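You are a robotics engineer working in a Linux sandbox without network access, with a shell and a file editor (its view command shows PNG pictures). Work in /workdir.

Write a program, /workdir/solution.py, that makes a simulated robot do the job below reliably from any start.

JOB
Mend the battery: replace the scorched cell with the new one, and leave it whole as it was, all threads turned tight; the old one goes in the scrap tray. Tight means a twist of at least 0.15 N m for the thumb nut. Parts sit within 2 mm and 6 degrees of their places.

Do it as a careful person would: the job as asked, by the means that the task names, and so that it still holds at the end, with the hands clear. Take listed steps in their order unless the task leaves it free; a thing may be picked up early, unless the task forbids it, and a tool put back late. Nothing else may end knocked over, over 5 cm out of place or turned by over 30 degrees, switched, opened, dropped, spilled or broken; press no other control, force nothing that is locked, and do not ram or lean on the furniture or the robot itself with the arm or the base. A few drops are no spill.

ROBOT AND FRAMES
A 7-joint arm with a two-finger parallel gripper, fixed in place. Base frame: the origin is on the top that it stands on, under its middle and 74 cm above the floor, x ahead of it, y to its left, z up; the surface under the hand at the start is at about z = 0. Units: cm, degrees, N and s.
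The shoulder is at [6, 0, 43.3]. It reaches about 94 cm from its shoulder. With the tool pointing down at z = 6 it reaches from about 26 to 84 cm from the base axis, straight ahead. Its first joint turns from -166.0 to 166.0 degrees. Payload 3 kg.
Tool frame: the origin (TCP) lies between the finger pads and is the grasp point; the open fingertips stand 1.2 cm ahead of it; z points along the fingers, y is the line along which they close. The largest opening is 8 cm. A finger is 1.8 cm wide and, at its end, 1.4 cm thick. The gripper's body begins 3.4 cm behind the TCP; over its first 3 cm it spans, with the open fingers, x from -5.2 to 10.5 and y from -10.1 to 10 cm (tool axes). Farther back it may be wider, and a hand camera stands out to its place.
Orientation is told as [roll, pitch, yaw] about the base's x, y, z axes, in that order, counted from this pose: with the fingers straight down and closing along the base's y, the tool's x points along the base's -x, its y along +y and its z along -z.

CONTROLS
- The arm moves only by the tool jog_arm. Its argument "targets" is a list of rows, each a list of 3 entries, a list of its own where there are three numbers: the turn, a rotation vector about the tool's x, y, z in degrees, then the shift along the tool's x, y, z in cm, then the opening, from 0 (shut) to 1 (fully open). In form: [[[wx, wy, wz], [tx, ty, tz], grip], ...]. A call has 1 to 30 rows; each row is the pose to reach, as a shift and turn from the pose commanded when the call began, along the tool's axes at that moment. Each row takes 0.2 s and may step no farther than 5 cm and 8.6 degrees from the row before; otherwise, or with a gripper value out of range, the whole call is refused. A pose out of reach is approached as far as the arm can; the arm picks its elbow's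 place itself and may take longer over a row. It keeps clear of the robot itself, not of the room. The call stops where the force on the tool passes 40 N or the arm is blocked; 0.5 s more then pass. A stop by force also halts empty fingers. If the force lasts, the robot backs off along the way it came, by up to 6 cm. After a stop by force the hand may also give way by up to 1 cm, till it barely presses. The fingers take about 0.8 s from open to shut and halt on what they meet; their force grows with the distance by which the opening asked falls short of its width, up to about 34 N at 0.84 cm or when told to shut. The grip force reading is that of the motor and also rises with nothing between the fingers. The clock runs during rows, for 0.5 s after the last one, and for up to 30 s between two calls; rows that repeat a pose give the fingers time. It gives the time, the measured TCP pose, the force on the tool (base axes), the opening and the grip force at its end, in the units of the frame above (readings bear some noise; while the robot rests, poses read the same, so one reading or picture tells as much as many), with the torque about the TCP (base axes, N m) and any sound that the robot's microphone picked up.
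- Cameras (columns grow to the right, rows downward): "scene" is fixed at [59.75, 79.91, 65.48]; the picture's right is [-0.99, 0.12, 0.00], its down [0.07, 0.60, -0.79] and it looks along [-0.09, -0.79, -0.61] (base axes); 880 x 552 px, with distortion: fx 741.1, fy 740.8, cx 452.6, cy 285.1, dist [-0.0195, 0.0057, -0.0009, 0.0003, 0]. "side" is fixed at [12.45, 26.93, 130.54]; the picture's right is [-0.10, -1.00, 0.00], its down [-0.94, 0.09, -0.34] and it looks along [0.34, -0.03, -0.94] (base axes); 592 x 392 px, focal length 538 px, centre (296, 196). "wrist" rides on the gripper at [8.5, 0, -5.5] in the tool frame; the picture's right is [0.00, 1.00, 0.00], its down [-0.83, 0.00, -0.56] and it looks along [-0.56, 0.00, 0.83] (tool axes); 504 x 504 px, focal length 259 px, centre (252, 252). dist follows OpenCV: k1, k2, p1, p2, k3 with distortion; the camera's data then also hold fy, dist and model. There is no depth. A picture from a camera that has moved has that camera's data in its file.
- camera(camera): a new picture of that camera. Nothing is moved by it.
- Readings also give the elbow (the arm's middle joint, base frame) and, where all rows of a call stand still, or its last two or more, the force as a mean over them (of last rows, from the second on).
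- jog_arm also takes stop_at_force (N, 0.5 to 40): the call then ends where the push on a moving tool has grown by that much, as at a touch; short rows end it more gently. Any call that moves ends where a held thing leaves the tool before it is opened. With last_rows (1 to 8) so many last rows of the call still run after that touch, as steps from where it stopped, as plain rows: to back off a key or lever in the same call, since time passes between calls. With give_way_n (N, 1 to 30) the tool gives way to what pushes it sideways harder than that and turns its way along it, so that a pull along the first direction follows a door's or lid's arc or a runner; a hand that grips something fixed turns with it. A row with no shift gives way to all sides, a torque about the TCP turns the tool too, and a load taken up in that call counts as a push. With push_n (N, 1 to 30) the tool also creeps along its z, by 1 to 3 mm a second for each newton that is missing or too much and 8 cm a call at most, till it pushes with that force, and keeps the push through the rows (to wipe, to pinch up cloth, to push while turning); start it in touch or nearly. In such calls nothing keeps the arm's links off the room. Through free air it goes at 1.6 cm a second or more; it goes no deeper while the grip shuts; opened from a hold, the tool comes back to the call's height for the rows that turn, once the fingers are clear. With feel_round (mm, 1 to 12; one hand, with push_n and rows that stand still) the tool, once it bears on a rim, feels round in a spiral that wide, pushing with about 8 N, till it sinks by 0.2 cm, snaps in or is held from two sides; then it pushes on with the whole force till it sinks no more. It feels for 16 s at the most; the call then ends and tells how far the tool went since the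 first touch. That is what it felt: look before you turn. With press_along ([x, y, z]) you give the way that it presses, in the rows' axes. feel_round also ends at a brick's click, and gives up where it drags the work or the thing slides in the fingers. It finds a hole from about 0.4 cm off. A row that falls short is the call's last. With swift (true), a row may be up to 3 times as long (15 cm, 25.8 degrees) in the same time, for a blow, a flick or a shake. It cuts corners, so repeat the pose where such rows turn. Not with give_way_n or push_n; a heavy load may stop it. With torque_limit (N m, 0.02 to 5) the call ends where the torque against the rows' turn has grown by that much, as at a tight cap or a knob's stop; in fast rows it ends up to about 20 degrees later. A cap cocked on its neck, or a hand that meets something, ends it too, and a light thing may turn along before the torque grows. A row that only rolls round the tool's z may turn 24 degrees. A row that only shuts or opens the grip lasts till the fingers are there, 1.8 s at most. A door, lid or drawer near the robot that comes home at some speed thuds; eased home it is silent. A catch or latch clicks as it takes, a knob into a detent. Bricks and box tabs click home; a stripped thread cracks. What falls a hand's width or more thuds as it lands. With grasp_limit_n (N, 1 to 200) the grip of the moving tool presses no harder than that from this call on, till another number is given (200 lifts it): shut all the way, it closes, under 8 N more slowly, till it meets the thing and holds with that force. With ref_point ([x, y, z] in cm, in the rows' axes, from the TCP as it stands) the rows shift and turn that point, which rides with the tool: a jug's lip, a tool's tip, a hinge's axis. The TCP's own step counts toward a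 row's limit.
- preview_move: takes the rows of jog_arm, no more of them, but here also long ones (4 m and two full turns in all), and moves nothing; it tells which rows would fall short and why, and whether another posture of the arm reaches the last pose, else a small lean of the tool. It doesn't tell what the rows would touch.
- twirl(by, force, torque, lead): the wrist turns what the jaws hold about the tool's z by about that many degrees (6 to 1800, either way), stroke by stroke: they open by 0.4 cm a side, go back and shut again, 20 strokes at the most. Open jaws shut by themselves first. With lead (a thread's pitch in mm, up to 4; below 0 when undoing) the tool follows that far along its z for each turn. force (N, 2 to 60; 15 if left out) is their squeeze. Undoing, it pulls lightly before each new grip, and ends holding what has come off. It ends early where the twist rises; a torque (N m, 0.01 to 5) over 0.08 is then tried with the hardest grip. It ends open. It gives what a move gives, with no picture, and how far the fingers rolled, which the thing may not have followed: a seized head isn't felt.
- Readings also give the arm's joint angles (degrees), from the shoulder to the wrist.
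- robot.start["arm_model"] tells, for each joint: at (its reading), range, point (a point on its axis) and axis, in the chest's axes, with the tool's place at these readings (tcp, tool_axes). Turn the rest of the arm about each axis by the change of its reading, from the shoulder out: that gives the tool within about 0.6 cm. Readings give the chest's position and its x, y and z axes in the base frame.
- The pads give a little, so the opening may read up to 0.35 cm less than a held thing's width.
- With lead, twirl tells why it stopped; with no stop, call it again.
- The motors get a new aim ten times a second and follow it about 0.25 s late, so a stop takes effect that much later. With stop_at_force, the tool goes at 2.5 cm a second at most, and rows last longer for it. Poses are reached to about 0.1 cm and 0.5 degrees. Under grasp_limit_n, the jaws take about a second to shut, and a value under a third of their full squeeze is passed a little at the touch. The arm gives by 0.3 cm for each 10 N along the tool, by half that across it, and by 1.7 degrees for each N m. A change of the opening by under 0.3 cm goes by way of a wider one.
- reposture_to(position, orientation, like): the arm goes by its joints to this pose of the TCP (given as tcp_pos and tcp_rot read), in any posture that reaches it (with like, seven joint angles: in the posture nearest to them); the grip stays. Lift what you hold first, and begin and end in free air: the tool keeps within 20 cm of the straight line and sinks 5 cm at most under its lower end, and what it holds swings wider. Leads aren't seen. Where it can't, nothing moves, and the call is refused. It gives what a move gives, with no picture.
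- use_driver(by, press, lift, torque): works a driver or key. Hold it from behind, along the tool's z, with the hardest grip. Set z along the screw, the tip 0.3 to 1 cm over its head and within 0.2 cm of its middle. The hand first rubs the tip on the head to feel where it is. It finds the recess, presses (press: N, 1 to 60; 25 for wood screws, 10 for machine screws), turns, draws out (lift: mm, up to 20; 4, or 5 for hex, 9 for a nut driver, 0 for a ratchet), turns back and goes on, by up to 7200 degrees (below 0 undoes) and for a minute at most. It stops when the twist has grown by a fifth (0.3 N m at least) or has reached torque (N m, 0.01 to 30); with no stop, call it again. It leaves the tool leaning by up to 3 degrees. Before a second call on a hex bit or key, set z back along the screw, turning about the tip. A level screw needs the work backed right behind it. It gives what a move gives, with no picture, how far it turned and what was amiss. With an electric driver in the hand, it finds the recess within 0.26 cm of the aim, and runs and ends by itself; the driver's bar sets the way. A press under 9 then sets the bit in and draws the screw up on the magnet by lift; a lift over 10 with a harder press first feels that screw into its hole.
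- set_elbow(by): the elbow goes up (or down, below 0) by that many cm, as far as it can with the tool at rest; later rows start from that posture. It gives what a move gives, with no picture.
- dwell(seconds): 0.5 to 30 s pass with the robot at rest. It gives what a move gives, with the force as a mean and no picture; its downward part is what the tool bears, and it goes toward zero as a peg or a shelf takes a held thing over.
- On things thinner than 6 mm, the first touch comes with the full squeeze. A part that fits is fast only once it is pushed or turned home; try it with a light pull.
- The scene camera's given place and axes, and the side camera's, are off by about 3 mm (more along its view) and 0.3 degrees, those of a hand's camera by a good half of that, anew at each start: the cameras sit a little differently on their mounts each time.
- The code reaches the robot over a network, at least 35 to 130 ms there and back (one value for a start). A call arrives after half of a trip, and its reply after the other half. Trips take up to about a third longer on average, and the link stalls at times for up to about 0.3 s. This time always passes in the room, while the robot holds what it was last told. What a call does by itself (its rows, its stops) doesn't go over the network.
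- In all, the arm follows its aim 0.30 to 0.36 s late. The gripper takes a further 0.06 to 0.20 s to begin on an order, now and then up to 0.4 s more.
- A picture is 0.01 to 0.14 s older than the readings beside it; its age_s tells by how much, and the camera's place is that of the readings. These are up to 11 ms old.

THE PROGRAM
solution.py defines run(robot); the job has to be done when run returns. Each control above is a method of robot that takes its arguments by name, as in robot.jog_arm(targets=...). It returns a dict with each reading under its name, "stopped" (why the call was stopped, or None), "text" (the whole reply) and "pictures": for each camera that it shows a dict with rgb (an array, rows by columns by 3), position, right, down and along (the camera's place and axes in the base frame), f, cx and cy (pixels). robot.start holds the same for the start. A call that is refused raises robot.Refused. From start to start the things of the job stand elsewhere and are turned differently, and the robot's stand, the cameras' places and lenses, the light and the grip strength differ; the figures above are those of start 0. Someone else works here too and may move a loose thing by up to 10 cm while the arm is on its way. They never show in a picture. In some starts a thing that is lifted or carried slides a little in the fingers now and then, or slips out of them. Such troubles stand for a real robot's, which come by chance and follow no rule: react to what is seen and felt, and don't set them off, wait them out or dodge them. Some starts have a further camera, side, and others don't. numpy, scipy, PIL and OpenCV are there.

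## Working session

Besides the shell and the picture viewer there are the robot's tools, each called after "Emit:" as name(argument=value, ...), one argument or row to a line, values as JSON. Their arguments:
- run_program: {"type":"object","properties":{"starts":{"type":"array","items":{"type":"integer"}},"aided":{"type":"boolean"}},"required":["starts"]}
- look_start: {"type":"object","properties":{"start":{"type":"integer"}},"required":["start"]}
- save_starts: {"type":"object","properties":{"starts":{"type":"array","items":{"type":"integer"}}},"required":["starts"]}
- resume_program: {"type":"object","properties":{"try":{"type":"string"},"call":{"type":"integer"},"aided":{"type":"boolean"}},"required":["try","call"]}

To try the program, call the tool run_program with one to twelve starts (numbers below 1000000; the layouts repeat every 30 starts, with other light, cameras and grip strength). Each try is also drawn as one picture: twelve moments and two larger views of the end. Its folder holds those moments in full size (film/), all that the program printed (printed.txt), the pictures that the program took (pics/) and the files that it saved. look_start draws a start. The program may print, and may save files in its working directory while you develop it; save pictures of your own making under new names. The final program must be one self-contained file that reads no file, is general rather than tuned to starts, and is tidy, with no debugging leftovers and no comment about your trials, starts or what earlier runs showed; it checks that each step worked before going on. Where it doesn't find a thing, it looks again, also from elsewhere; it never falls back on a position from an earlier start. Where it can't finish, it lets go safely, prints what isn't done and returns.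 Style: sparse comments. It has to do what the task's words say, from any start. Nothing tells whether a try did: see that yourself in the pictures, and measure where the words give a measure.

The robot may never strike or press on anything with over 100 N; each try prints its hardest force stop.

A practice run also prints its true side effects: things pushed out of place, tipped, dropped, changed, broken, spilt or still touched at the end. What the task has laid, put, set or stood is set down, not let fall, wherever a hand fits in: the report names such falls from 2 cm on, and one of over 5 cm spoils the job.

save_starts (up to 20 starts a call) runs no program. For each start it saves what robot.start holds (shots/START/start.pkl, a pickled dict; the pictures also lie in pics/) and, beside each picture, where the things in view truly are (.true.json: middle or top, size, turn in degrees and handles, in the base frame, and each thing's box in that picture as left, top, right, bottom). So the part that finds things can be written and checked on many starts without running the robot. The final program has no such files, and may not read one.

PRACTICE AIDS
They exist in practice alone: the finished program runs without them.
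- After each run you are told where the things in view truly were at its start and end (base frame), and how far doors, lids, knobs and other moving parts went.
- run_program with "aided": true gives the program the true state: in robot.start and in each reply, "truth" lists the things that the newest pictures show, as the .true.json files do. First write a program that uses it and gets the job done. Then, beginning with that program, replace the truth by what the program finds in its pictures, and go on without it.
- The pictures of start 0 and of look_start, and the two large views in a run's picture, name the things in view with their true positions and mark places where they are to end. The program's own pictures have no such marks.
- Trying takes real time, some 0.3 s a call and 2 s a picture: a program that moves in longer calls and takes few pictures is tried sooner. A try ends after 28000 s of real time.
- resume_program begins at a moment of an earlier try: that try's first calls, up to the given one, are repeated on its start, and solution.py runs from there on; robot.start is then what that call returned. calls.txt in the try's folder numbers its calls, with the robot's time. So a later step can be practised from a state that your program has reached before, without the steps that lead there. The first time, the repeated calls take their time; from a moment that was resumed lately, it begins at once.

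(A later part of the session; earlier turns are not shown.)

View /workdir/view/a.png

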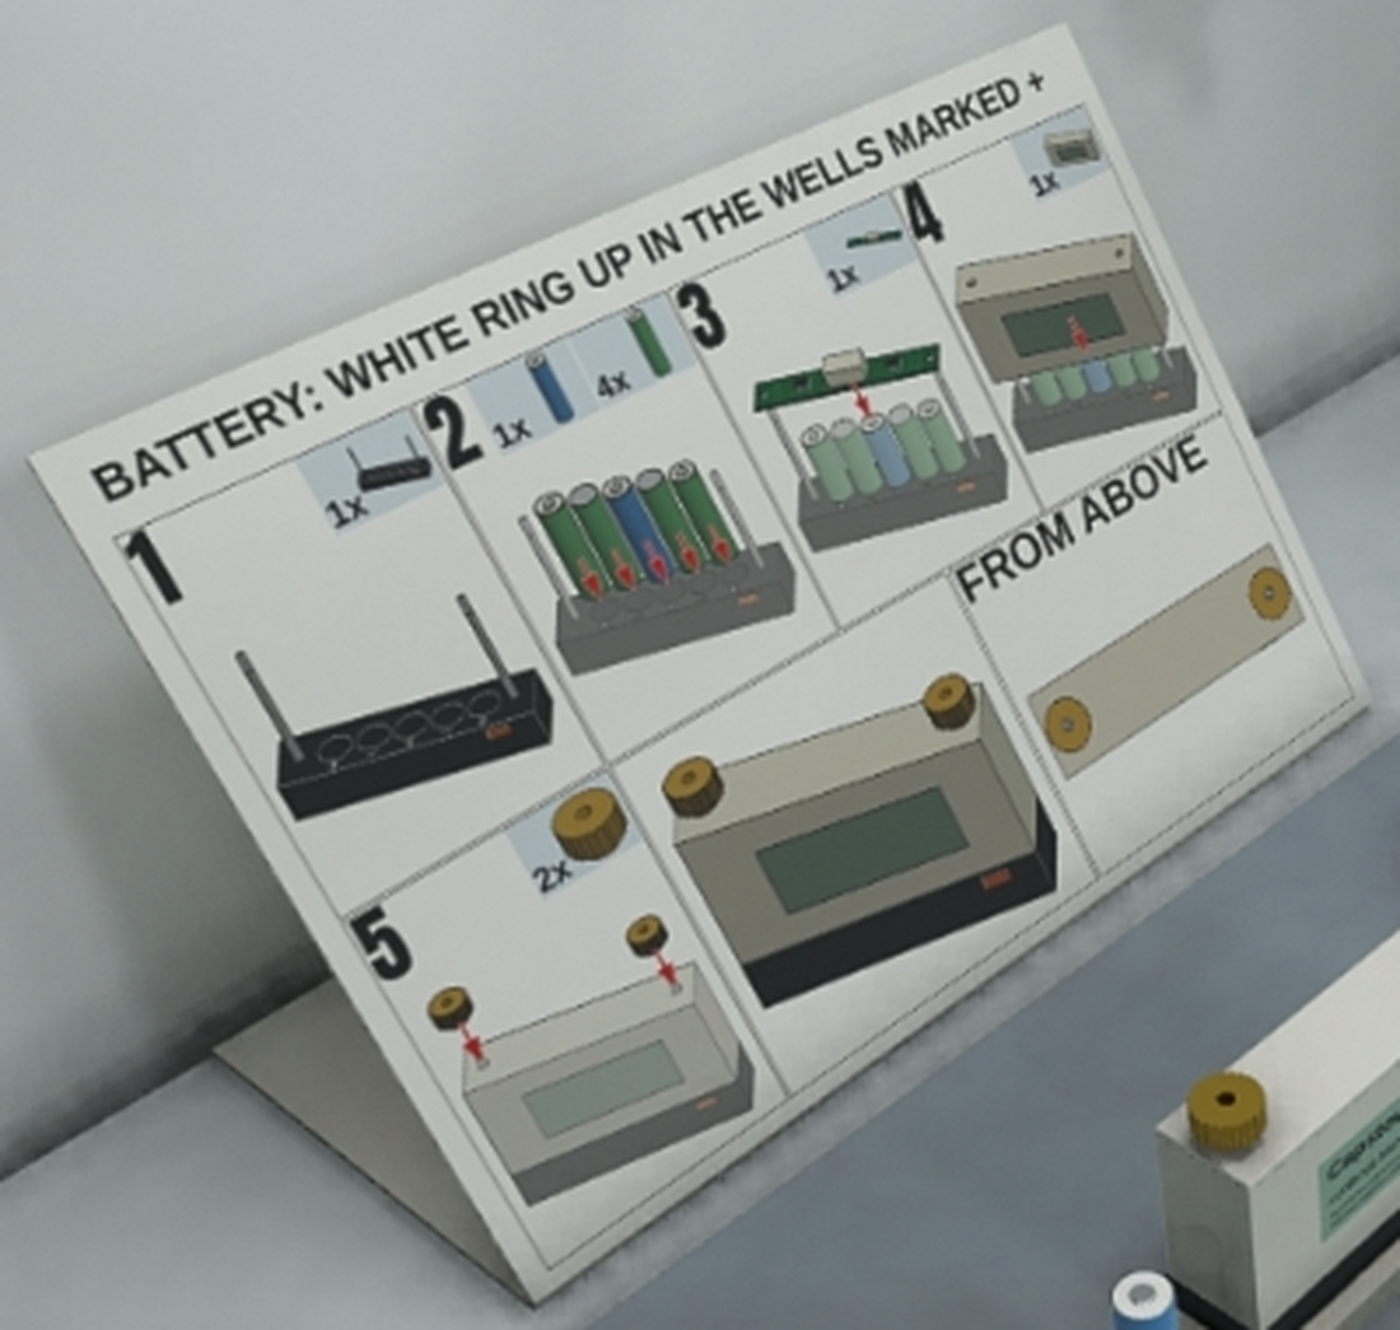

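```bash
cd /workdir; cat > util.py <<'E'
import json,glob,pickle,numpy as np,cv2
from PIL import Image
def truth(s):
    T={}
    for f in glob.glob(f'shots/{s}/pics/*.true.json'):
        for t in json.load(open(f))['things']:
            if 'centre' in t: T[(t['name'],tuple(t['centre']))]=t
    o={}
    for k,t in T.items(): o.setdefault(k[0],[]).append(t)
    return o
def start(s): return pickle.load(open(f'shots/{s}/start.pkl','rb'))
def proj(c,P):
    P=np.asarray(P,float)-c['position'];z=P@np.asarray(c['along']);x=P@np.asarray(c['right'])/z;y=P@np.asarray(c['down'])/z
    if c.get('dist') is not None:
        k1,k2,p1,p2,k3=c['dist'];r=x*x+y*y;g=1+r*(k1+r*(k2+r*k3))
        x,y=x*g+2*p1*x*y+p2*(r+2*x*x),y*g+p1*(r+2*y*y)+2*p2*x*y
    return np.stack([c['f']*x+c['cx'],c.get('fy',c['f'])*y+c['cy']],-1)
def loadpic(p):
    c=json.load(open(p.replace('.png','.json')))
    for k in('position','right','down','along'):c[k]=np.array(c[k],float)
    c['rgb']=np.array(Image.open(p).convert('RGB'));return c
def sheet(ims,n,path):
    ims=list(ims)
    while len(ims)%n: ims.append(np.zeros_like(ims[0]))
    Image.fromarray(np.vstack([np.hstack(ims[i:i+n]) for i in range(0,len(ims),n)])).save(path)
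E
python3 -c "
from util import *
ims=[];im2=[]
for s in range(30):
    d=start(s);T=truth(s);c=d['pictures']['scene']
    cov=np.array(T['pack cover'][0]['centre']);cov[2]=0
    u=np.array([-1,-1,0])/2**.5;v=np.array([1,-1,0])/2**.5
    p=proj(c,cov+u*-5+v*30+[0,0,18]).astype(int)
    a=np.array(Image.fromarray(c['rgb']).crop((p[0]-55,p[1]-55,p[0]+55,p[1]+55)).resize((180,180),Image.LANCZOS))
    p=proj(c,T['new cell'][0]['centre']).astype(int)
    b=np.array(Image.fromarray(c['rgb']).crop((p[0]-18,p[1]-40,p[0]+18,p[1]+40)).resize((80,180),Image.LANCZOS))
    ims.append(np.hstack([a,b]))
    print(s,c.get('model'),c.get('dist'))
sheet(ims,6,'view/a.png')
"
```

```text
0 radial [-0.0195  0.0057 -0.0009  0.0003  0.    ]
1 radial [-0.0195  0.0057 -0.0009  0.0003  0.    ]
2 radial [-0.0195  0.0057 -0.0009  0.0003  0.    ]
3 radial [-0.0195  0.0057 -0.0009  0.0003  0.    ]
4 radial [-0.0195  0.0057 -0.0009  0.0003  0.    ]
5 radial [-0.0195  0.0057 -0.0009  0.0003  0.    ]
6 radial [-0.0195  0.0057 -0.0009  0.0003  0.    ]
7 radial [-0.0195  0.0057 -0.0009  0.0003  0.    ]
8 radial [-0.0195  0.0057 -0.0009  0.0003  0.    ]
9 radial [-0.0195  0.0057 -0.0009  0.0003  0.    ]
10 radial [-0.0195  0.0057 -0.0009  0.0003  0.    ]
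11 radial [-0.0195  0.0057 -0.0009  0.0003  0.    ]
12 radial [-0.0195  0.0057 -0.0009  0.0003  0.    ]
13 radial [-0.0195  0.0057 -0.0009  0.0003  0.    ]
14 radial [-0.0195  0.0057 -0.0009  0.0003  0.    ]
15 radial [-0.0195  0.0057 -0.0009  0.0003  0.    ]
16 radial [-0.0195  0.0057 -0.0009  0.0003  0.    ]
17 radial [-0.0195  0.0057 -0.0009  0.0003  0.    ]
18 radial [-0.0195  0.0057 -0.0009  0.0003  0.    ]
19 radial [-0.0195  0.0057 -0.0009  0.0003  0.    ]
20 radial [-0.0195  0.0057 -0.0009  0.0003  0.    ]
21 radial [-0.0195  0.0057 -0.0009  0.0003  0.    ]
22 radial [-0.0195  0.0057 -0.0009  0.0003  0.    ]
23 radial [-0.0195  0.0057 -0.0009  0.0003  0.    ]
24 radial [-0.0195  0.0057 -0.0009  0.0003  0.    ]
25 radial [-0.0195  0.0057 -0.0009  0.0003  0.    ]
26 radial [-0.0195  0.0057 -0.0009  0.0003  0.    ]
27 radial [-0.0195  0.0057 -0.0009  0.0003  0.    ]
28 radial [-0.0195  0.0057 -0.0009  0.0003  0.    ]
29 radial [-0.0195  0.0057 -0.0009  0.0003  0.    ]
```

View /workdir/view/a.png

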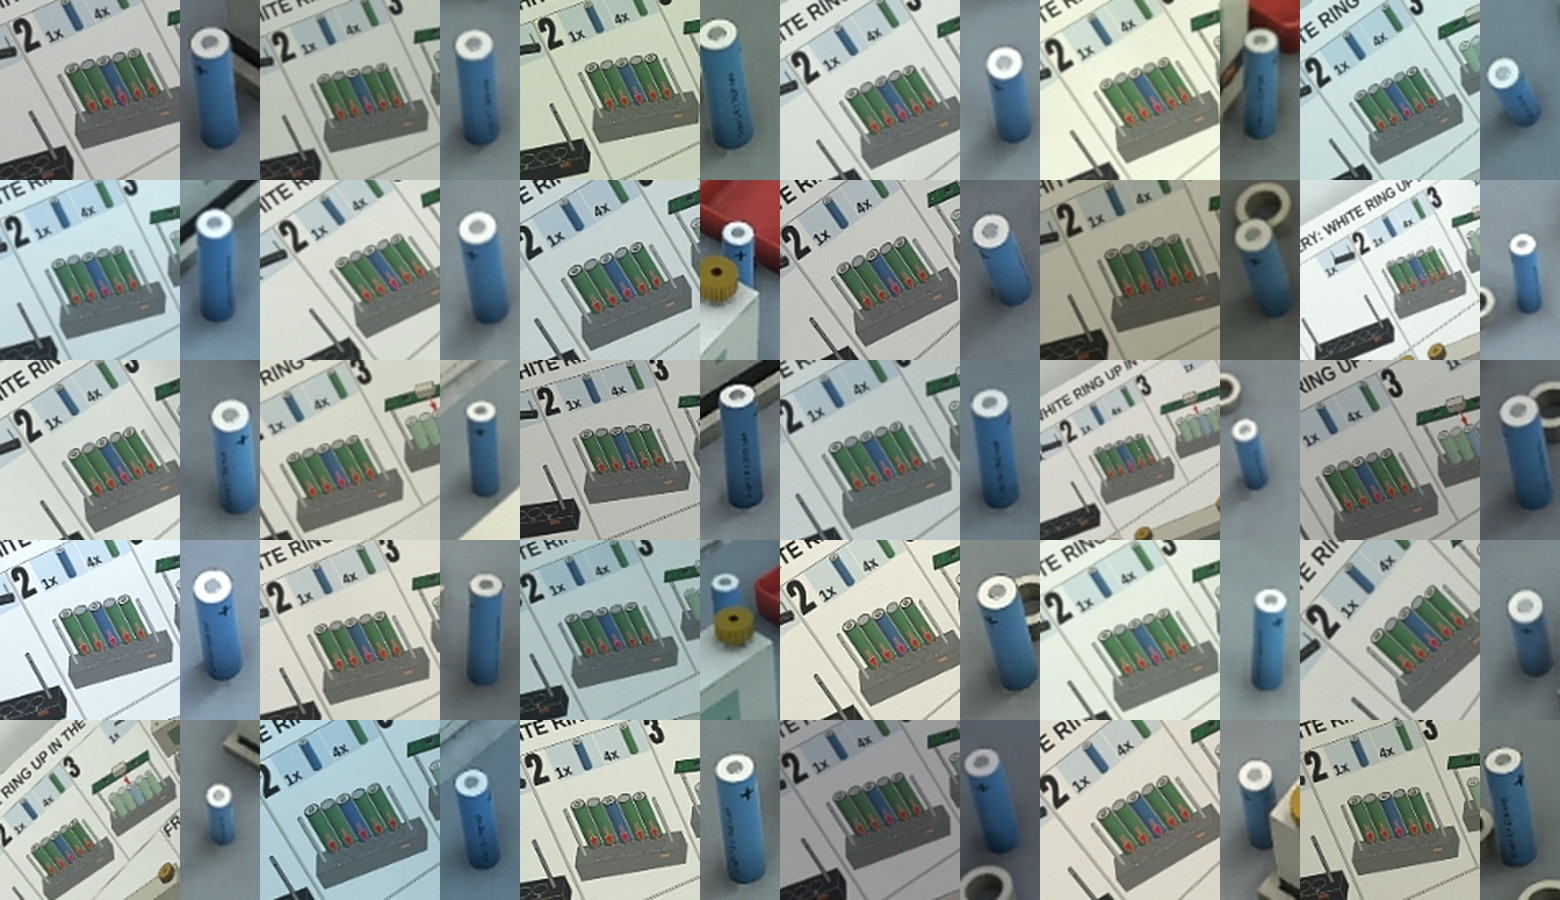

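```bash
cd /workdir; cat > explib.py <<'E'
import numpy as np, pickle
from scipy.spatial.transform import Rotation as Rot
R0 = np.diag([-1., 1., -1.])
def rotm(rpy): return Rot.from_euler('xyz', rpy, degrees=True).as_matrix() @ R0
class Arm:
    def __init__(s, robot):
        s.r = robot; s.last = robot.start; s.grip = min(1., robot.start['opening']/8); s.n = 0
        if robot.start['gripper_force'] > 3: s.grip = 0
    def call(s, name, **k):
        o = getattr(s.r, name)(**k); s.n += 1
        if 'tcp_pos' in o: s.last = o
        kk = {a: (b if a != 'targets' else len(b)) for a, b in k.items()}
        print(s.n, name, kk, '|'.join(l for l in o['text'].split('\n') if not l.startswith(('chest', 'elbow'))), list(o.get('pictures', {})))
        return o
    @property
    def p(s): return np.array(s.last['tcp_pos'])
    @property
    def R(s): return rotm(s.last['tcp_rot'])
    @property
    def yaw(s):
        j = s.last['joint angles']; y = s.last['tcp_rot'][2]; g = j[0] + j[2] - j[6]
        return y + 360*round((g - y)/360)
    def go(s, p, yaw=None, step=4., turn=20., hold=0, **k):
        p = np.array(p, float); yaw = s.yaw if yaw is None else yaw
        while abs(yaw - s.yaw) > 170:
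            s.go((p + s.p)/2, (yaw + s.yaw)/2, step, turn)
        R = s.R; d = R.T @ (p - s.p); w = Rot.from_matrix(R.T @ rotm([0, 0, yaw])).as_rotvec(degrees=True)
        n = int(max(1, np.ceil(np.linalg.norm(d)/step), np.ceil(np.linalg.norm(w)/8)))
        rows = [[(w*i/n).tolist(), (d*i/n).tolist(), s.grip] for i in range(1, n + 1)]
        return s.call('jog_arm', targets=rows + [rows[-1]]*hold, **k)
    def jaws(s, cm, **k):
        s.grip = cm/8
        return s.call('jog_arm', targets=[[[0, 0, 0], [0, 0, 0], s.grip]], **k)
    def pic(s, cam='wrist'):
        o = s.call('camera', camera=cam)
        if 'truth' in o: print('   TRUTH', [(t['name'], t.get('centre'), t.get('size'), t.get('yaw'), t.get('tilt'), t.get('foot_top_z')) for t in things(o) if t['name'] not in ('leaflet', 'grey work board', 'pack scrap', 'scrap tray')])
        return o
def things(o):
    t = o['truth']
    return t['things'] if isinstance(t, dict) else t
U = np.array([1, 1, 0])/2**.5; V = np.array([-1, 1, 0])/2**.5; Z = np.array([0, 0, 1.])
E
cat explib.py > solution.py; cat >> solution.py <<'E'
def run(robot):
    a = Arm(robot)
    print(robot.start['truth'])
    C = np.array([t for t in things(robot.start) if t['name'] == 'pack cover'][0]['centre']); C[2] = 0
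    a.go(C + Z*28, 45); a.pic()
    a.go(C + Z*17, 45); a.go(C + Z*17, 45); a.pic()
    a.go(C + Z*17, 135); a.pic()
    a.go(C + Z*17, -45); a.pic()
    N = C - U*6.2
    a.go(N + Z*14, 45); a.jaws(4); a.pic()
    a.go(N + Z*11.75, 45, stop_at_force=5); a.go(N + Z*11.75, 45); a.pic()
    a.jaws(0); a.pic()
    a.call('twirl', by=-360, force=30, lead=-1); a.pic()
    a.call('twirl', by=-1800, force=15, lead=-1); a.pic(); a.pic('scene')
E
```

```text
(no output)
```

Emit:
run_program(
  starts=[1],
  aided=true,
)

```text
start 1: the program ran to its end; ended at 111 s after 23 calls; force stops 0; side effects: none; picture: runs/003_start1/film.png
truly, at the start (base frame, cm): new cell middle [53.0, 30.5, 4.7], turned -14.0 degrees; pack cover middle [49.1, 14.5, 7.0], turned -135.0 degrees; thumb nut middle [53.5, 18.9, 11.0], turned -135.0 degrees; thumb nut middle [44.8, 10.1, 11.0], turned -135.0 degrees; pack scrap top [37.5, -4.2, 1.8], turned -135.0 degrees; scrap tray middle [37.5, -4.2, 2.7], turned -135.0 degrees; leaflet middle [68.5, -6.1, 13.3], turned -135.0 degrees; cell holder middle [49.1, 14.5, 6.3], turned -135.0 degrees; grey work board middle [49.1, 14.5, 1.4], turned -135.0 degrees
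truly, at the end (base frame, cm): new cell middle [53.0, 30.5, 4.7], turned -14.0 degrees; pack cover middle [49.1, 14.5, 7.0], turned -135.0 degrees; thumb nut middle [53.5, 18.9, 11.0], turned -135.0 degrees; thumb nut middle [44.7, 10.1, 11.2], turned -108.0 degrees; pack scrap top [37.5, -4.2, 1.8], turned -135.0 degrees; cell holder middle [49.1, 14.5, 6.3], turned -135.0 degrees; grey work board middle [49.1, 14.5, 1.4], turned -135.0 degrees; scrap tray middle [37.5, -4.2, 2.7], turned -135.0 degrees; leaflet middle [68.5, -6.1, 13.3], turned -135.0 degrees
 allow a turn about the tool's z of: [200.0, -230.0] []
18 camera {'camera': 'wrist'} taken ['wrist']
   TRUTH [('new cell', [53.0, 30.5, 4.7], [1.8, 1.8, 6.5], -14.0, 0, [1.4, 7.9]), ('pack cover', [49.1, 14.5, 7.0], [14.8, 3.8, 6.5], -135.0, 0, [3.8, 10.3]), ('thumb nut', [53.5, 18.9, 11.0], [2.3, 2.3, 1.4], -135.0, 0, [10.3, 11.7]), ('thumb nut', [44.8, 10.1, 11.0], [2.3, 2.3, 1.4], -135.0, 0, [10.3, 11.7]), ('cell holder', [49.1, 14.5, 6.3], [14.8, 3.8, 9.8], -135.0, 0, [1.4, 11.2])]
19 twirl {'by': -360, 'force': 30, 'lead': -1} time: 47.8|tcp_pos: [44.69, 10.14, 11.79]|tcp_rot: [0.2, -0.2, -135.0]|contact_force: [-0.4, 0.5, 0.8]|mean force: [-0.17, 0.2, 0.03]|wrist_torque: [-0.01, 0.01, -0.01]|opening: 3.49|gripper_force: 0.1|joint angles: [-34.2, 29.2, 36.6, 147.1, -64.0, 19.2, -163.6]|fingers rolled: -360.0|strokes: 3 []
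20 camera {'camera': 'wrist'} taken ['wrist']
   TRUTH [('new cell', [53.0, 30.5, 4.7], [1.8, 1.8, 6.5], -14.0, 0, [1.4, 7.9]), ('pack cover', [49.1, 14.5, 7.0], [14.8, 3.8, 6.5], -135.0, 0, [3.8, 10.3]), ('thumb nut', [53.5, 18.9, 11.0], [2.3, 2.3, 1.4], -135.0, 0, [10.3, 11.7]), ('thumb nut', [44.7, 10.1, 11.1], [2.3, 2.3, 1.4], -135.0, 0, [10.4, 11.8]), ('cell holder', [49.1, 14.5, 6.3], [14.8, 3.8, 9.8], -135.0, 0, [1.4, 11.2])]
21 twirl {'by': -1800, 'force': 15, 'lead': -1} time: 110.3|tcp_pos: [44.66, 10.07, 11.98]|tcp_rot: [0.1, -1.0, -104.0]|contact_force: [-0.2, -0.4, 0.5]|mean force: [0.01, -0.02, 0.03]|wrist_torque: [0.0, 0.0, 0.01]|opening: 3.53|gripper_force: 0.0|joint angles: [-37.9, 30.3, 40.2, 146.9, -66.3, 21.9, -192.9]|fingers rolled: -750.0|strokes: 5 []
22 camera {'camera': 'wrist'} taken ['wrist']
   TRUTH [('new cell', [53.0, 30.5, 4.7], [1.8, 1.8, 6.5], -14.0, 0, [1.4, 7.9]), ('pack cover', [49.1, 14.5, 7.0], [14.8, 3.8, 6.5], -135.0, 0, [3.8, 10.3]), ('thumb nut', [53.5, 18.9, 11.0], [2.3, 2.3, 1.4], -135.0, 0, [10.3, 11.7]), ('thumb nut', [44.7, 10.1, 11.2], [2.3, 2.3, 1.4], -108.0, 0, [10.5, 11.9]), ('cell holder', [49.1, 14.5, 6.3], [14.8, 3.8, 9.8], -135.0, 0, [1.4, 11.2])]
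23 camera {'camera': 'scene'} taken ['scene']
   TRUTH [('new cell', [53.0, 30.5, 4.7], [1.8, 1.8, 6.5], -14.0, 0, [1.4, 7.9]), ('pack cover', [49.1, 14.5, 7.0], [14.8, 3.8, 6.5], -135.0, 0, [3.8, 10.3]), ('thumb nut', [53.5, 18.9, 11.0], [2.3, 2.3, 1.4], -135.0, 0, [10.3, 11.7]), ('thumb nut', [44.7, 10.1, 11.2], [2.3, 2.3, 1.4], -108.0, 0, [10.5, 11.9]), ('cell holder', [49.1, 14.5, 6.3], [14.8, 3.8, 9.8], -135.0, 0, [1.4, 11.2])]
```

```bash
cd /workdir; ls runs/003_start1 runs/003_start1/pics; grep -v TRUTH runs/003_start1/printed.txt | tail -n +2| head -19; head -5 runs/003_start1/calls.txt; python3 -c "
from util import *
fs=sorted(glob.glob('runs/003_start1/pics/*wrist.png'));print(fs)
sheet([np.array(Image.open(f).convert('RGB')) for f in fs[-9:]],3,'view/a.png')"
```

```text
runs/003_start1:
calls.txt
film
film.png
pics
printed.txt
solution.py

runs/003_start1/pics:
000_scene.json
000_scene.png
000_side.json
000_side.png
000_wrist.json
000_wrist.png
002_wrist.json
002_wrist.png
006_wrist.json
006_wrist.png
008_wrist.json
008_wrist.png
012_wrist.json
012_wrist.png
016_wrist.json
016_wrist.png
019_wrist.json
019_wrist.png
022_wrist.json
022_wrist.png
025_wrist.json
025_wrist.png
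028_wrist.json
028_wrist.png
029_scene.json
029_scene.png
1 jog_arm {'targets': 9} time: 2.6|tcp_pos: [48.97, 14.52, 27.8]|tcp_rot: [0.2, 0.0, 45.1]|contact_force: [0.0, -0.5, 0.4]|wrist_torque: [0.01, 0.0, 0.0]|opening: 8.01|gripper_force: 0.0|joint angles: [-1.1, -1.2, 19.8, 145.7, 0.9, 35.5, -27.1]|joints allow a turn about the tool's z of: [140.0, -180.0] []
2 camera {'camera': 'wrist'} taken ['wrist']
3 jog_arm {'targets': 3} time: 4.1|tcp_pos: [49.22, 14.35, 17.05]|tcp_rot: [-0.2, 0.0, 45.0]|contact_force: [0.3, 0.9, -0.4]|wrist_torque: [0.01, -0.03, -0.01]|opening: 8.01|gripper_force: 0.1|joint angles: [1.4, 16.5, 14.7, 145.2, -13.0, 19.2, -17.1]|joints allow a turn about the tool's z of: [190.0, -230.0] []
4 jog_arm {'targets': 1} time: 5.0|tcp_pos: [49.09, 14.53, 17.09]|tcp_rot: [-0.2, -0.1, 45.0]|contact_force: [-0.4, -0.8, 0.5]|wrist_torque: [0.02, 0.01, 0.0]|opening: 8.01|gripper_force: 0.1|joint angles: [1.7, 16.4, 14.7, 145.3, -13.1, 19.1, -16.8]|joints allow a turn about the tool's z of: [190.0, -230.0] []
5 camera {'camera': 'wrist'} taken ['wrist']
6 jog_arm {'targets': 12} time: 8.3|tcp_pos: [49.13, 14.56, 17.1]|tcp_rot: [0.1, 0.1, 135.0]|contact_force: [0.1, -0.5, 0.4]|wrist_torque: [-0.01, -0.01, -0.03]|opening: 8.01|gripper_force: 0.1|joint angles: [-16.9, 19.1, 31.0, 144.1, -27.6, 21.6, -96.4]|joints allow a turn about the tool's z of: [280.0, -140.0] []
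7 camera {'camera': 'wrist'} taken ['wrist']
8 jog_arm {'targets': 12} time: 11.5|tcp_pos: [49.11, 14.49, 17.04]|tcp_rot: [0.4, 0.0, 44.7]|contact_force: [-0.4, -1.0, -0.2]|wrist_torque: [0.03, 0.0, 0.03]|opening: 8.01|gripper_force: 0.0|joint angles: [1.3, 16.6, 15.0, 145.1, -11.8, 19.4, -17.8]|joints allow a turn about the tool's z of: [190.0, -230.0] []
9 jog_arm {'targets': 12} time: 14.6|tcp_pos: [49.1, 14.54, 16.98]|tcp_rot: [-0.1, -0.1, -44.8]|contact_force: [0.7, 0.4, -0.2]|wrist_torque: [-0.01, -0.03, -0.03]|opening: 8.01|gripper_force: 0.0|joint angles: [21.0, 15.9, -2.1, 145.4, 1.3, 18.7, 62.5]|joints allow a turn about the tool's z of: [100.0, -320.0] []
10 camera {'camera': 'wrist'} taken ['wrist']
11 jog_arm {'targets': 12} time: 17.9|tcp_pos: [44.7, 10.05, 13.96]|tcp_rot: [-0.2, -0.2, 45.1]|contact_force: [0.7, -1.1, 0.0]|wrist_torque: [-0.05, 0.01, 0.01]|opening: 8.01|gripper_force: 0.2|joint angles: [-0.8, 17.1, 10.9, 153.8, -19.6, 9.6, -16.1]|joints allow a turn about the tool's z of: [200.0, -230.0] []
12 jog_arm {'targets': 1} time: 19.2|tcp_pos: [44.7, 10.05, 13.96]|tcp_rot: [-0.2, -0.2, 45.0]|contact_force: [-0.2, 0.8, 0.6]|mean force: [0.13, -0.18, 0.01]|wrist_torque: [0.0, -0.01, 0.01]|opening: 4.0|gripper_force: 0.0|joint angles: [-0.7, 17.1, 10.9, 153.8, -19.6, 9.7, -16.0]|joints allow a turn about the tool's z of: [200.0, -230.0] []
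13 camera {'camera': 'wrist'} taken ['wrist']
14 jog_arm {'targets': 1, 'stop_at_force': 5} time: 20.9|tcp_pos: [44.69, 10.16, 11.74]|tcp_rot: [0.2, 0.1, 45.0]|contact_force: [0.7, 0.3, -0.2]|wrist_torque: [-0.03, 0.01, -0.01]|opening: 4.0|gripper_force: 0.0|joint angles: [0.9, 21.7, 8.3, 151.9, -24.2, 7.4, -12.3]|joints allow a turn about the tool's z of: [200.0, -230.0] []
15 jog_arm {'targets': 1} time: 21.9|tcp_pos: [44.79, 10.15, 11.76]|tcp_rot: [0.2, 0.1, 45.0]|contact_force: [-0.5, -0.2, -1.0]|wrist_torque: [0.01, 0.0, 0.0]|opening: 4.0|gripper_force: 0.1|joint angles: [0.9, 21.8, 8.4, 151.8, -24.2, 7.5, -12.4]|joints allow a turn about the tool's z of: [200.0, -230.0] []
16 camera {'camera': 'wrist'} taken ['wrist']
17 jog_arm {'targets': 1} time: 23.3|tcp_pos: [44.79, 10.15, 11.75]|tcp_rot: [0.2, 0.1, 45.0]|contact_force: [0.2, -0.1, 0.1]|mean force: [0.06, -0.42, -0.1]|wrist_torque: [0.05, 0.0, 0.01]|opening: 2.18|gripper_force: 43.9|joint angles: [0.8, 21.8, 8.5, 151.8, -24.1, 7.5, -12.4]|joints allow a turn about the tool's z of: [200.0, -230.0] []
18 camera {'camera': 'wrist'} taken ['wrist']
19 twirl {'by': -360, 'force': 30, 'lead': -1} time: 47.8|tcp_pos: [44.69, 10.14, 11.79]|tcp_rot: [0.2, -0.2, -135.0]|contact_force: [-0.4, 0.5, 0.8]|mean force: [-0.17, 0.2, 0.03]|wrist_torque: [-0.01, 0.01, -0.01]|opening: 3.49|gripper_force: 0.1|joint angles: [-34.2, 29.2, 36.6, 147.1, -64.0, 19.2, -163.6]|fingers rolled: -360.0|strokes: 3 []
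1 2.6 s jog_arm
2 2.8 s camera
3 4.1 s jog_arm
4 5.0 s jog_arm
5 5.2 s camera
['runs/003_start1/pics/000_wrist.png', 'runs/003_start1/pics/002_wrist.png', 'runs/003_start1/pics/006_wrist.png', 'runs/003_start1/pics/008_wrist.png', 'runs/003_start1/pics/012_wrist.png', 'runs/003_start1/pics/016_wrist.png', 'runs/003_start1/pics/019_wrist.png', 'runs/003_start1/pics/022_wrist.png', 'runs/003_start1/pics/025_wrist.png', 'runs/003_start1/pics/028_wrist.png']
```

View /workdir/view/a.png

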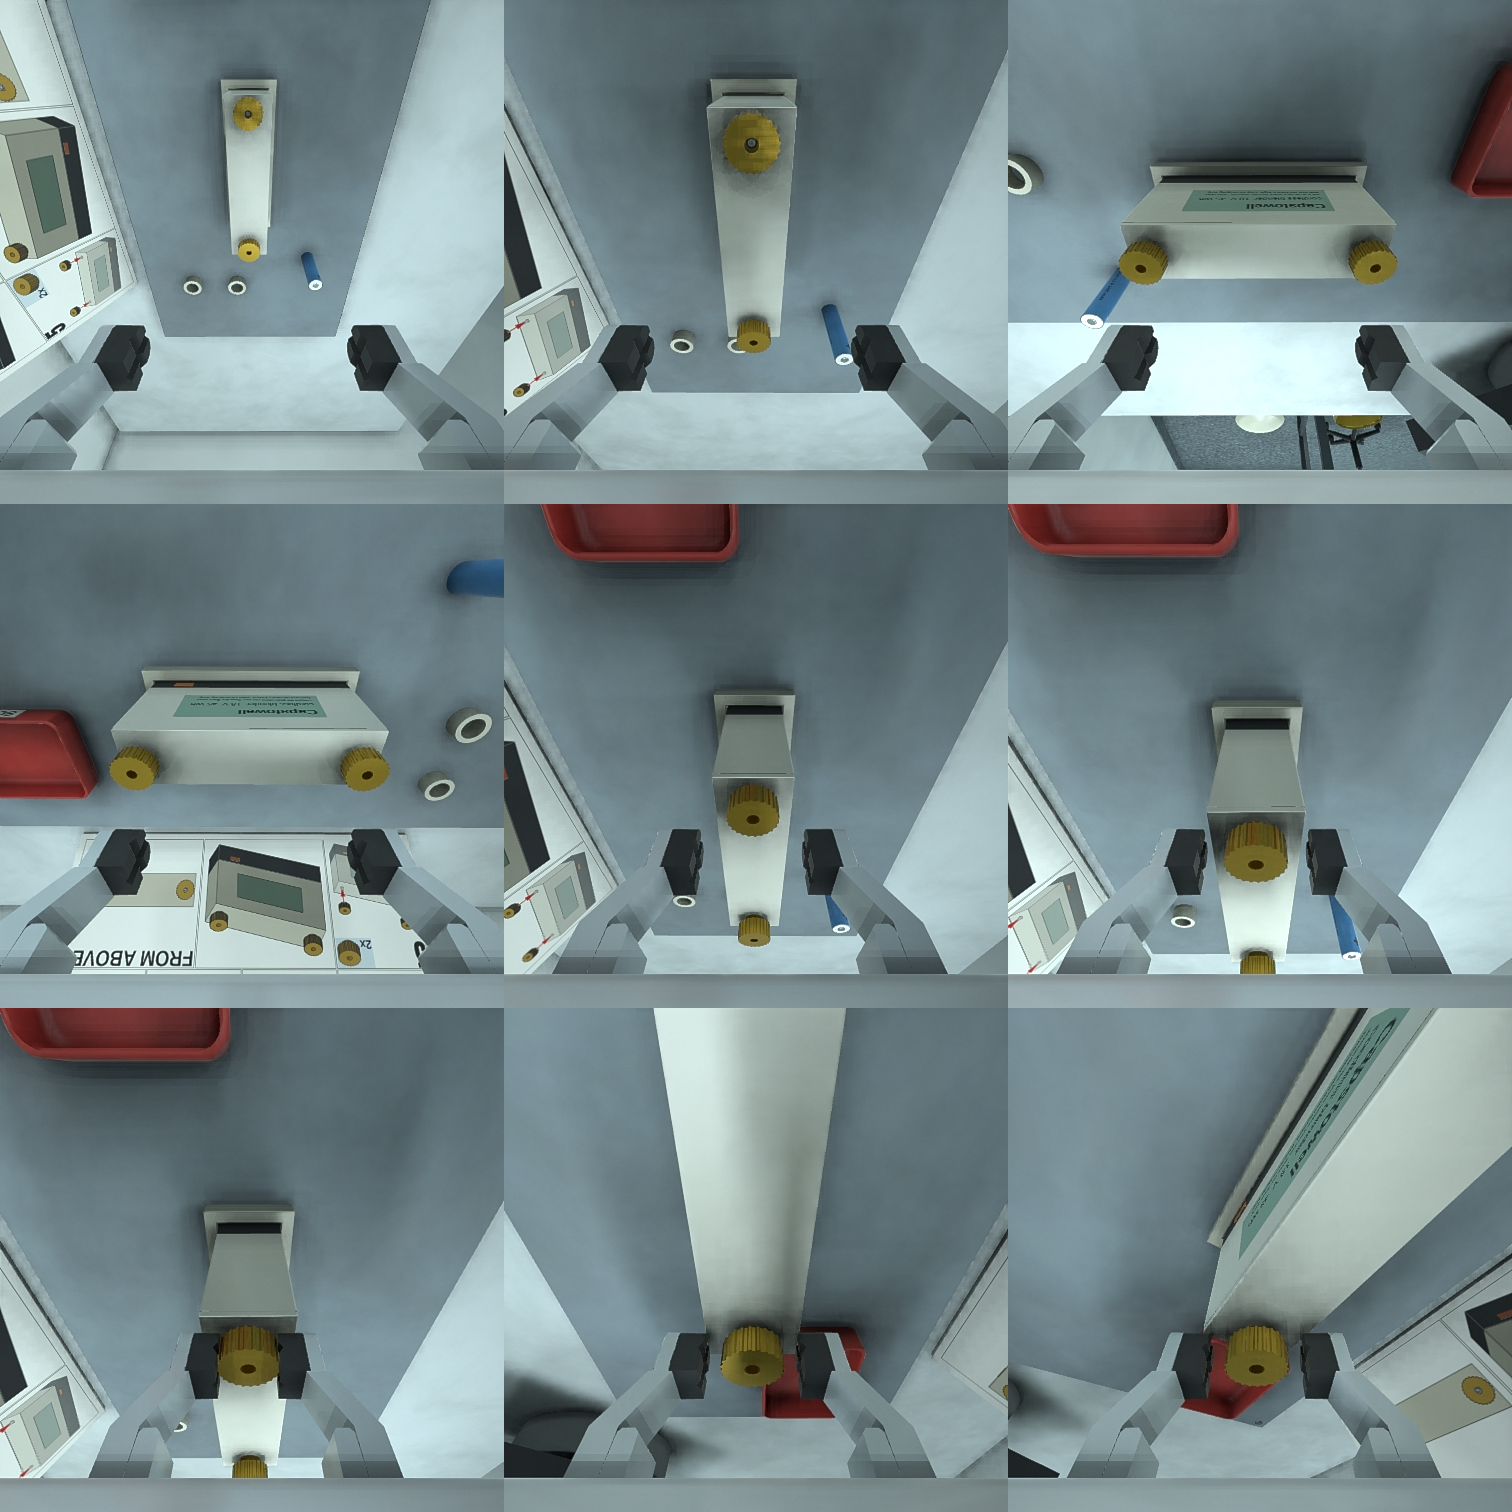

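View /workdir/runs/003_start1/film.png

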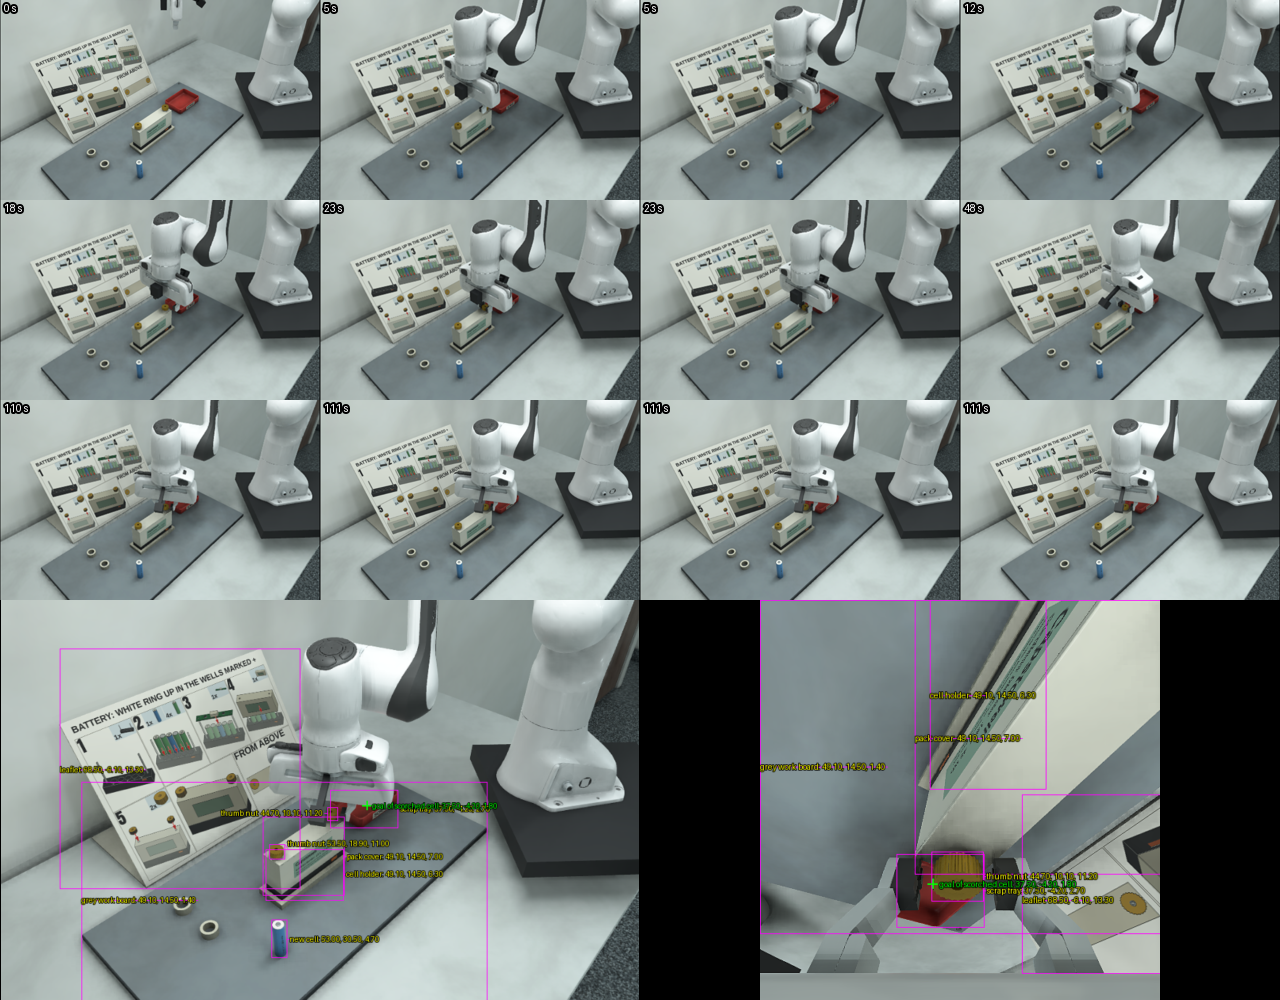

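```bash
cd /workdir; python3 - <<'E'
s=open('explib.py').read()
s=s.replace("class Arm:","_log = open('log.txt', 'w')\ndef print(*a):\n    _log.write(' '.join(map(str, a)) + '\\n'); _log.flush()\nclass Arm:")
s=s.replace("('chest', 'elbow')","('chest', 'elbow', 'joints allow')")
s=s.replace("[(t['name'], t.get('centre'), t.get('size'), t.get('yaw'), t.get('tilt'), t.get('foot_top_z')) for t in things(o) if t['name'] not in ('leaflet', 'grey work board', 'pack scrap', 'scrap tray')]","s.news(o)")
s=s.replace("def things(o):","""    seen = set()
    def news(s, o):
        L = [str((t['name'], t.get('centre'), t.get('size'), t.get('yaw'), t.get('tilt'), t.get('foot_top_z'))) for t in things(o)]
        n = [l for l in L if l not in s.seen]; s.seen.update(L); return ' '.join(n)
def things(o):""")
open('explib.py','w').write(s)
E
cat explib.py > solution.py; cat >> solution.py <<'E'
def run(robot):
    a = Arm(robot)
    for i in range(8):
        o = a.call('twirl', by=-1800, force=15, lead=-.7); a.pic()
        if o['gripper_force'] > 3: break
    a.grip = 0
    a.go(a.p + Z*2, stop_at_force=6); a.pic()
    a.go(a.p, 45); a.pic()
E
```

```text
(no output)
```

Emit:
resume_program(
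  try="003_start1",
  call=23,
  aided=true,
)

```text
start 1: the program ran to its end; ended at 215 s after 9 calls; force stops 0; side effects: pack nut1 is still touched; picture: runs/004_start1/film.png
truly, at the start (base frame, cm): new cell middle [53.0, 30.5, 4.7], turned -14.0 degrees; pack cover middle [49.1, 14.5, 7.0], turned -135.0 degrees; thumb nut middle [53.5, 18.9, 11.0], turned -135.0 degrees; thumb nut middle [44.8, 10.1, 11.0], turned -135.0 degrees; pack scrap top [37.5, -4.2, 1.8], turned -135.0 degrees; scrap tray middle [37.5, -4.2, 2.7], turned -135.0 degrees; leaflet middle [68.5, -6.1, 13.3], turned -135.0 degrees; cell holder middle [49.1, 14.5, 6.3], turned -135.0 degrees; grey work board middle [49.1, 14.5, 1.4], turned -135.0 degrees
truly, at the end (base frame, cm): new cell middle [53.0, 30.5, 4.7], turned -14.0 degrees; pack cover middle [49.1, 14.5, 7.0], turned -135.0 degrees; thumb nut middle [53.4, 18.9, 11.0], turned -135.0 degrees; thumb nut middle [44.6, 10.0, 14.0], turned 30.0 degrees; pack scrap top [37.5, -4.2, 1.8], turned -135.0 degrees; cell holder middle [49.1, 14.5, 6.3], turned -135.0 degrees; grey work board middle [49.1, 14.5, 1.4], turned -135.0 degrees; scrap tray middle [37.5, -4.2, 2.7], turned -135.0 degrees; leaflet middle [68.5, -6.1, 13.3], turned -135.0 degrees
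```

```bash
cd /workdir; ls runs/004_start1; cat runs/004_start1/log.txt;  tail -3 runs/004_start1/calls.txt
```

```text
calls.txt
film
film.png
log.txt
pics
printed.txt
solution.py
1 twirl {'by': -1800, 'force': 15, 'lead': -0.7} time: 173.8|tcp_pos: [44.66, 10.1, 12.06]|tcp_rot: [0.3, -0.8, -102.7]|contact_force: [0.8, -0.4, -0.3]|mean force: [0.1, -0.12, 0.1]|wrist_torque: [0.03, -0.02, 0.01]|opening: 3.45|gripper_force: 0.1|joint angles: [-37.4, 29.8, 39.8, 147.1, -66.1, 21.3, -194.4]|fingers rolled: -720.0|strokes: 5 []
2 camera {'camera': 'wrist'} taken ['wrist']
   TRUTH ('new cell', [53.0, 30.5, 4.7], [1.8, 1.8, 6.5], -14.0, 0, [1.4, 7.9]) ('pack cover', [49.1, 14.5, 7.0], [14.8, 3.8, 6.5], -135.0, 0, [3.8, 10.3]) ('thumb nut', [53.5, 18.9, 11.0], [2.3, 2.3, 1.4], -135.0, 0, [10.3, 11.7]) ('thumb nut', [44.7, 10.1, 11.4], [2.3, 2.3, 1.4], -118.0, 0, [10.7, 12.1]) ('pack scrap', None, [11.4, 7.9], -135.0, None, None) ('cell holder', [49.1, 14.5, 6.3], [14.8, 3.8, 9.8], -135.0, 0, [1.4, 11.2]) ('grey work board', [49.1, 14.5, 1.4], [66.0, 33.0, 2.8], -135.0, 0, [0.0, 2.8]) ('scrap tray', [37.5, -4.2, 2.7], [12.0, 8.5, 2.6], -135.0, 0, [1.4, 4.0]) ('leaflet', [68.5, -6.1, 13.3], [42.0, 19.3, 26.5], -135.0, 0, [0.0, 26.5])
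3 twirl {'by': -1800, 'force': 15, 'lead': -0.7} time: 206.0|tcp_pos: [44.71, 10.09, 12.66]|tcp_rot: [0.2, -0.6, -102.6]|contact_force: [0.2, 0.2, -0.3]|wrist_torque: [0.0, -0.02, -0.01]|opening: 2.15|gripper_force: 13.0|joint angles: [-39.1, 29.1, 41.6, 147.6, -64.6, 21.7, -195.9]|fingers rolled: -360.0|strokes: 3|stopped: it has come off its thread and is still held []
4 camera {'camera': 'wrist'} taken ['wrist']
   TRUTH ('thumb nut', [53.4, 18.9, 11.0], [2.3, 2.3, 1.4], -135.0, 0, [10.3, 11.7]) ('thumb nut', [44.7, 10.1, 12.0], [2.3, 2.3, 1.4], -118.0, 0, [11.3, 12.7])
5 jog_arm {'targets': 1, 'stop_at_force': 6} time: 207.6|tcp_pos: [44.69, 10.03, 14.68]|tcp_rot: [0.2, -0.1, -102.6]|contact_force: [-0.2, 0.3, -0.5]|wrist_torque: [0.0, 0.03, -0.04]|opening: 2.1|gripper_force: 41.8|joint angles: [-43.8, 25.6, 47.0, 149.8, -58.3, 22.0, -200.9] []
6 camera {'camera': 'wrist'} taken ['wrist']
   TRUTH ('thumb nut', [44.7, 10.1, 14.0], [2.3, 2.3, 1.4], -118.0, 1, [13.3, 14.7])
7 jog_arm {'targets': 14} time: 211.3|tcp_pos: [44.73, 10.04, 14.65]|tcp_rot: [0.0, -0.3, 151.8]|contact_force: [0.7, -0.3, 0.4]|wrist_torque: [0.03, 0.02, -0.01]|opening: 2.1|gripper_force: 42.0|joint angles: [-24.1, 18.9, 30.2, 152.1, -38.8, 14.8, -109.1] []
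8 jog_arm {'targets': 14} time: 214.8|tcp_pos: [44.68, 10.04, 14.71]|tcp_rot: [-0.1, -0.2, 45.0]|contact_force: [-0.6, 0.2, -0.7]|wrist_torque: [0.01, 0.02, 0.01]|opening: 2.1|gripper_force: 42.2|joint angles: [0.6, 15.4, 10.6, 154.4, -15.1, 10.6, -19.4] []
9 camera {'camera': 'wrist'} taken ['wrist']
   TRUTH ('thumb nut', [44.6, 10.0, 14.0], [2.3, 2.3, 1.4], 30.0, 1, [13.3, 14.7])
30 211.3 s jog_arm
31 214.8 s jog_arm
32 214.9 s camera
```

```bash
cd /workdir; cat explib.py > solution.py; cat >> solution.py <<'E'
def run(robot):
    a = Arm(robot); C = np.array([49.1, 14.5, 0])
    P = C + V*10 - U*3
    a.go(P + Z*15, 45); a.pic(); a.go(P + Z*4); a.go(P + Z*2.3, stop_at_force=3); a.pic(); a.jaws(4); a.go(P + Z*8); a.pic(); a.go(P + Z*16)
    N = C - U*6.2
    a.go(N + Z*16 + U*3); a.pic()
    N = C + U*6.2
    a.go(N + Z*15); a.go(N + Z*11.75, stop_at_force=5); a.go(N + Z*11.75)
    for i in range(8):
        o = a.call('twirl', by=-1800, force=30, lead=-.8); a.pic()
        if o['gripper_force'] > 3: break
    a.grip = 0
    a.go(a.p + Z*2, stop_at_force=6)
    P = C + V*10 + U*3
    a.go(P + Z*15, 45); a.pic(); a.go(P + Z*4); a.go(P + Z*2.3, stop_at_force=3); a.jaws(4); a.go(P + Z*16); a.jaws(7)
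    a.go(C + Z*16); a.pic(); a.go(C + Z*9, stop_at_force=5); a.go(C + Z*9); a.pic(); a.jaws(0); a.pic()
    a.go(C + Z*11, stop_at_force=8); a.call('dwell', seconds=1); a.pic(); a.go(C + Z*19, stop_at_force=8); a.pic(); a.pic('scene')
    P = C - V*10
    a.go(P + Z*19); a.go(P + Z*8); a.go(P + Z*6, stop_at_force=3); a.jaws(7); a.go(P + Z*16); a.pic()
    a.go(C + Z*16); a.pic(); a.go(C + Z*14 - V*3, -45); a.pic(); a.pic('scene'); a.go(C + Z*13, 45); a.pic()
E
```

```text
(no output)
```

Emit:
resume_program(
  try="004_start1",
  call=32,
  aided=true,
)

```text
start 1: the program ran to its end; ended at 453 s after 55 calls; force stops 2, the hardest at 40 N; side effects: none; picture: runs/005_start1/film.png
truly, at the start (base frame, cm): new cell middle [53.0, 30.5, 4.7], turned -14.0 degrees; pack cover middle [49.1, 14.5, 7.0], turned -135.0 degrees; thumb nut middle [53.5, 18.9, 11.0], turned -135.0 degrees; thumb nut middle [44.8, 10.1, 11.0], turned -135.0 degrees; pack scrap top [37.5, -4.2, 1.8], turned -135.0 degrees; scrap tray middle [37.5, -4.2, 2.7], turned -135.0 degrees; leaflet middle [68.5, -6.1, 13.3], turned -135.0 degrees; cell holder middle [49.1, 14.5, 6.3], turned -135.0 degrees; grey work board middle [49.1, 14.5, 1.4], turned -135.0 degrees
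truly, at the end (base frame, cm): battery cell middle [52.1, 17.5, 5.1], turned -135.0 degrees; battery cell middle [50.6, 16.0, 5.1], turned -135.0 degrees; new cell middle [52.9, 30.5, 4.7], turned -14.0 degrees; battery cell middle [47.5, 13.0, 5.1], turned -135.0 degrees; battery cell middle [46.0, 11.5, 5.1], turned -135.0 degrees; contact plate middle [49.0, 14.5, 9.0], turned -135.0 degrees; pack cover middle [56.2, 7.5, 4.6], turned -135.0 degrees; thumb nut middle [44.4, 23.8, 2.1], turned 38.0 degrees; thumb nut middle [40.0, 19.5, 2.1], turned 29.0 degrees; scorched cell middle [49.1, 14.5, 5.1], turned -135.0 degrees; pack scrap top [37.5, -4.2, 1.8], turned -135.0 degrees; cell holder middle [49.1, 14.5, 6.3], turned -135.0 degrees; grey work board middle [49.1, 14.5, 1.4], turned -135.0 degrees; scrap tray middle [37.5, -4.2, 2.7], turned -135.0 degrees; leaflet middle [68.5, -6.1, 13.3], turned -135.0 degrees
```

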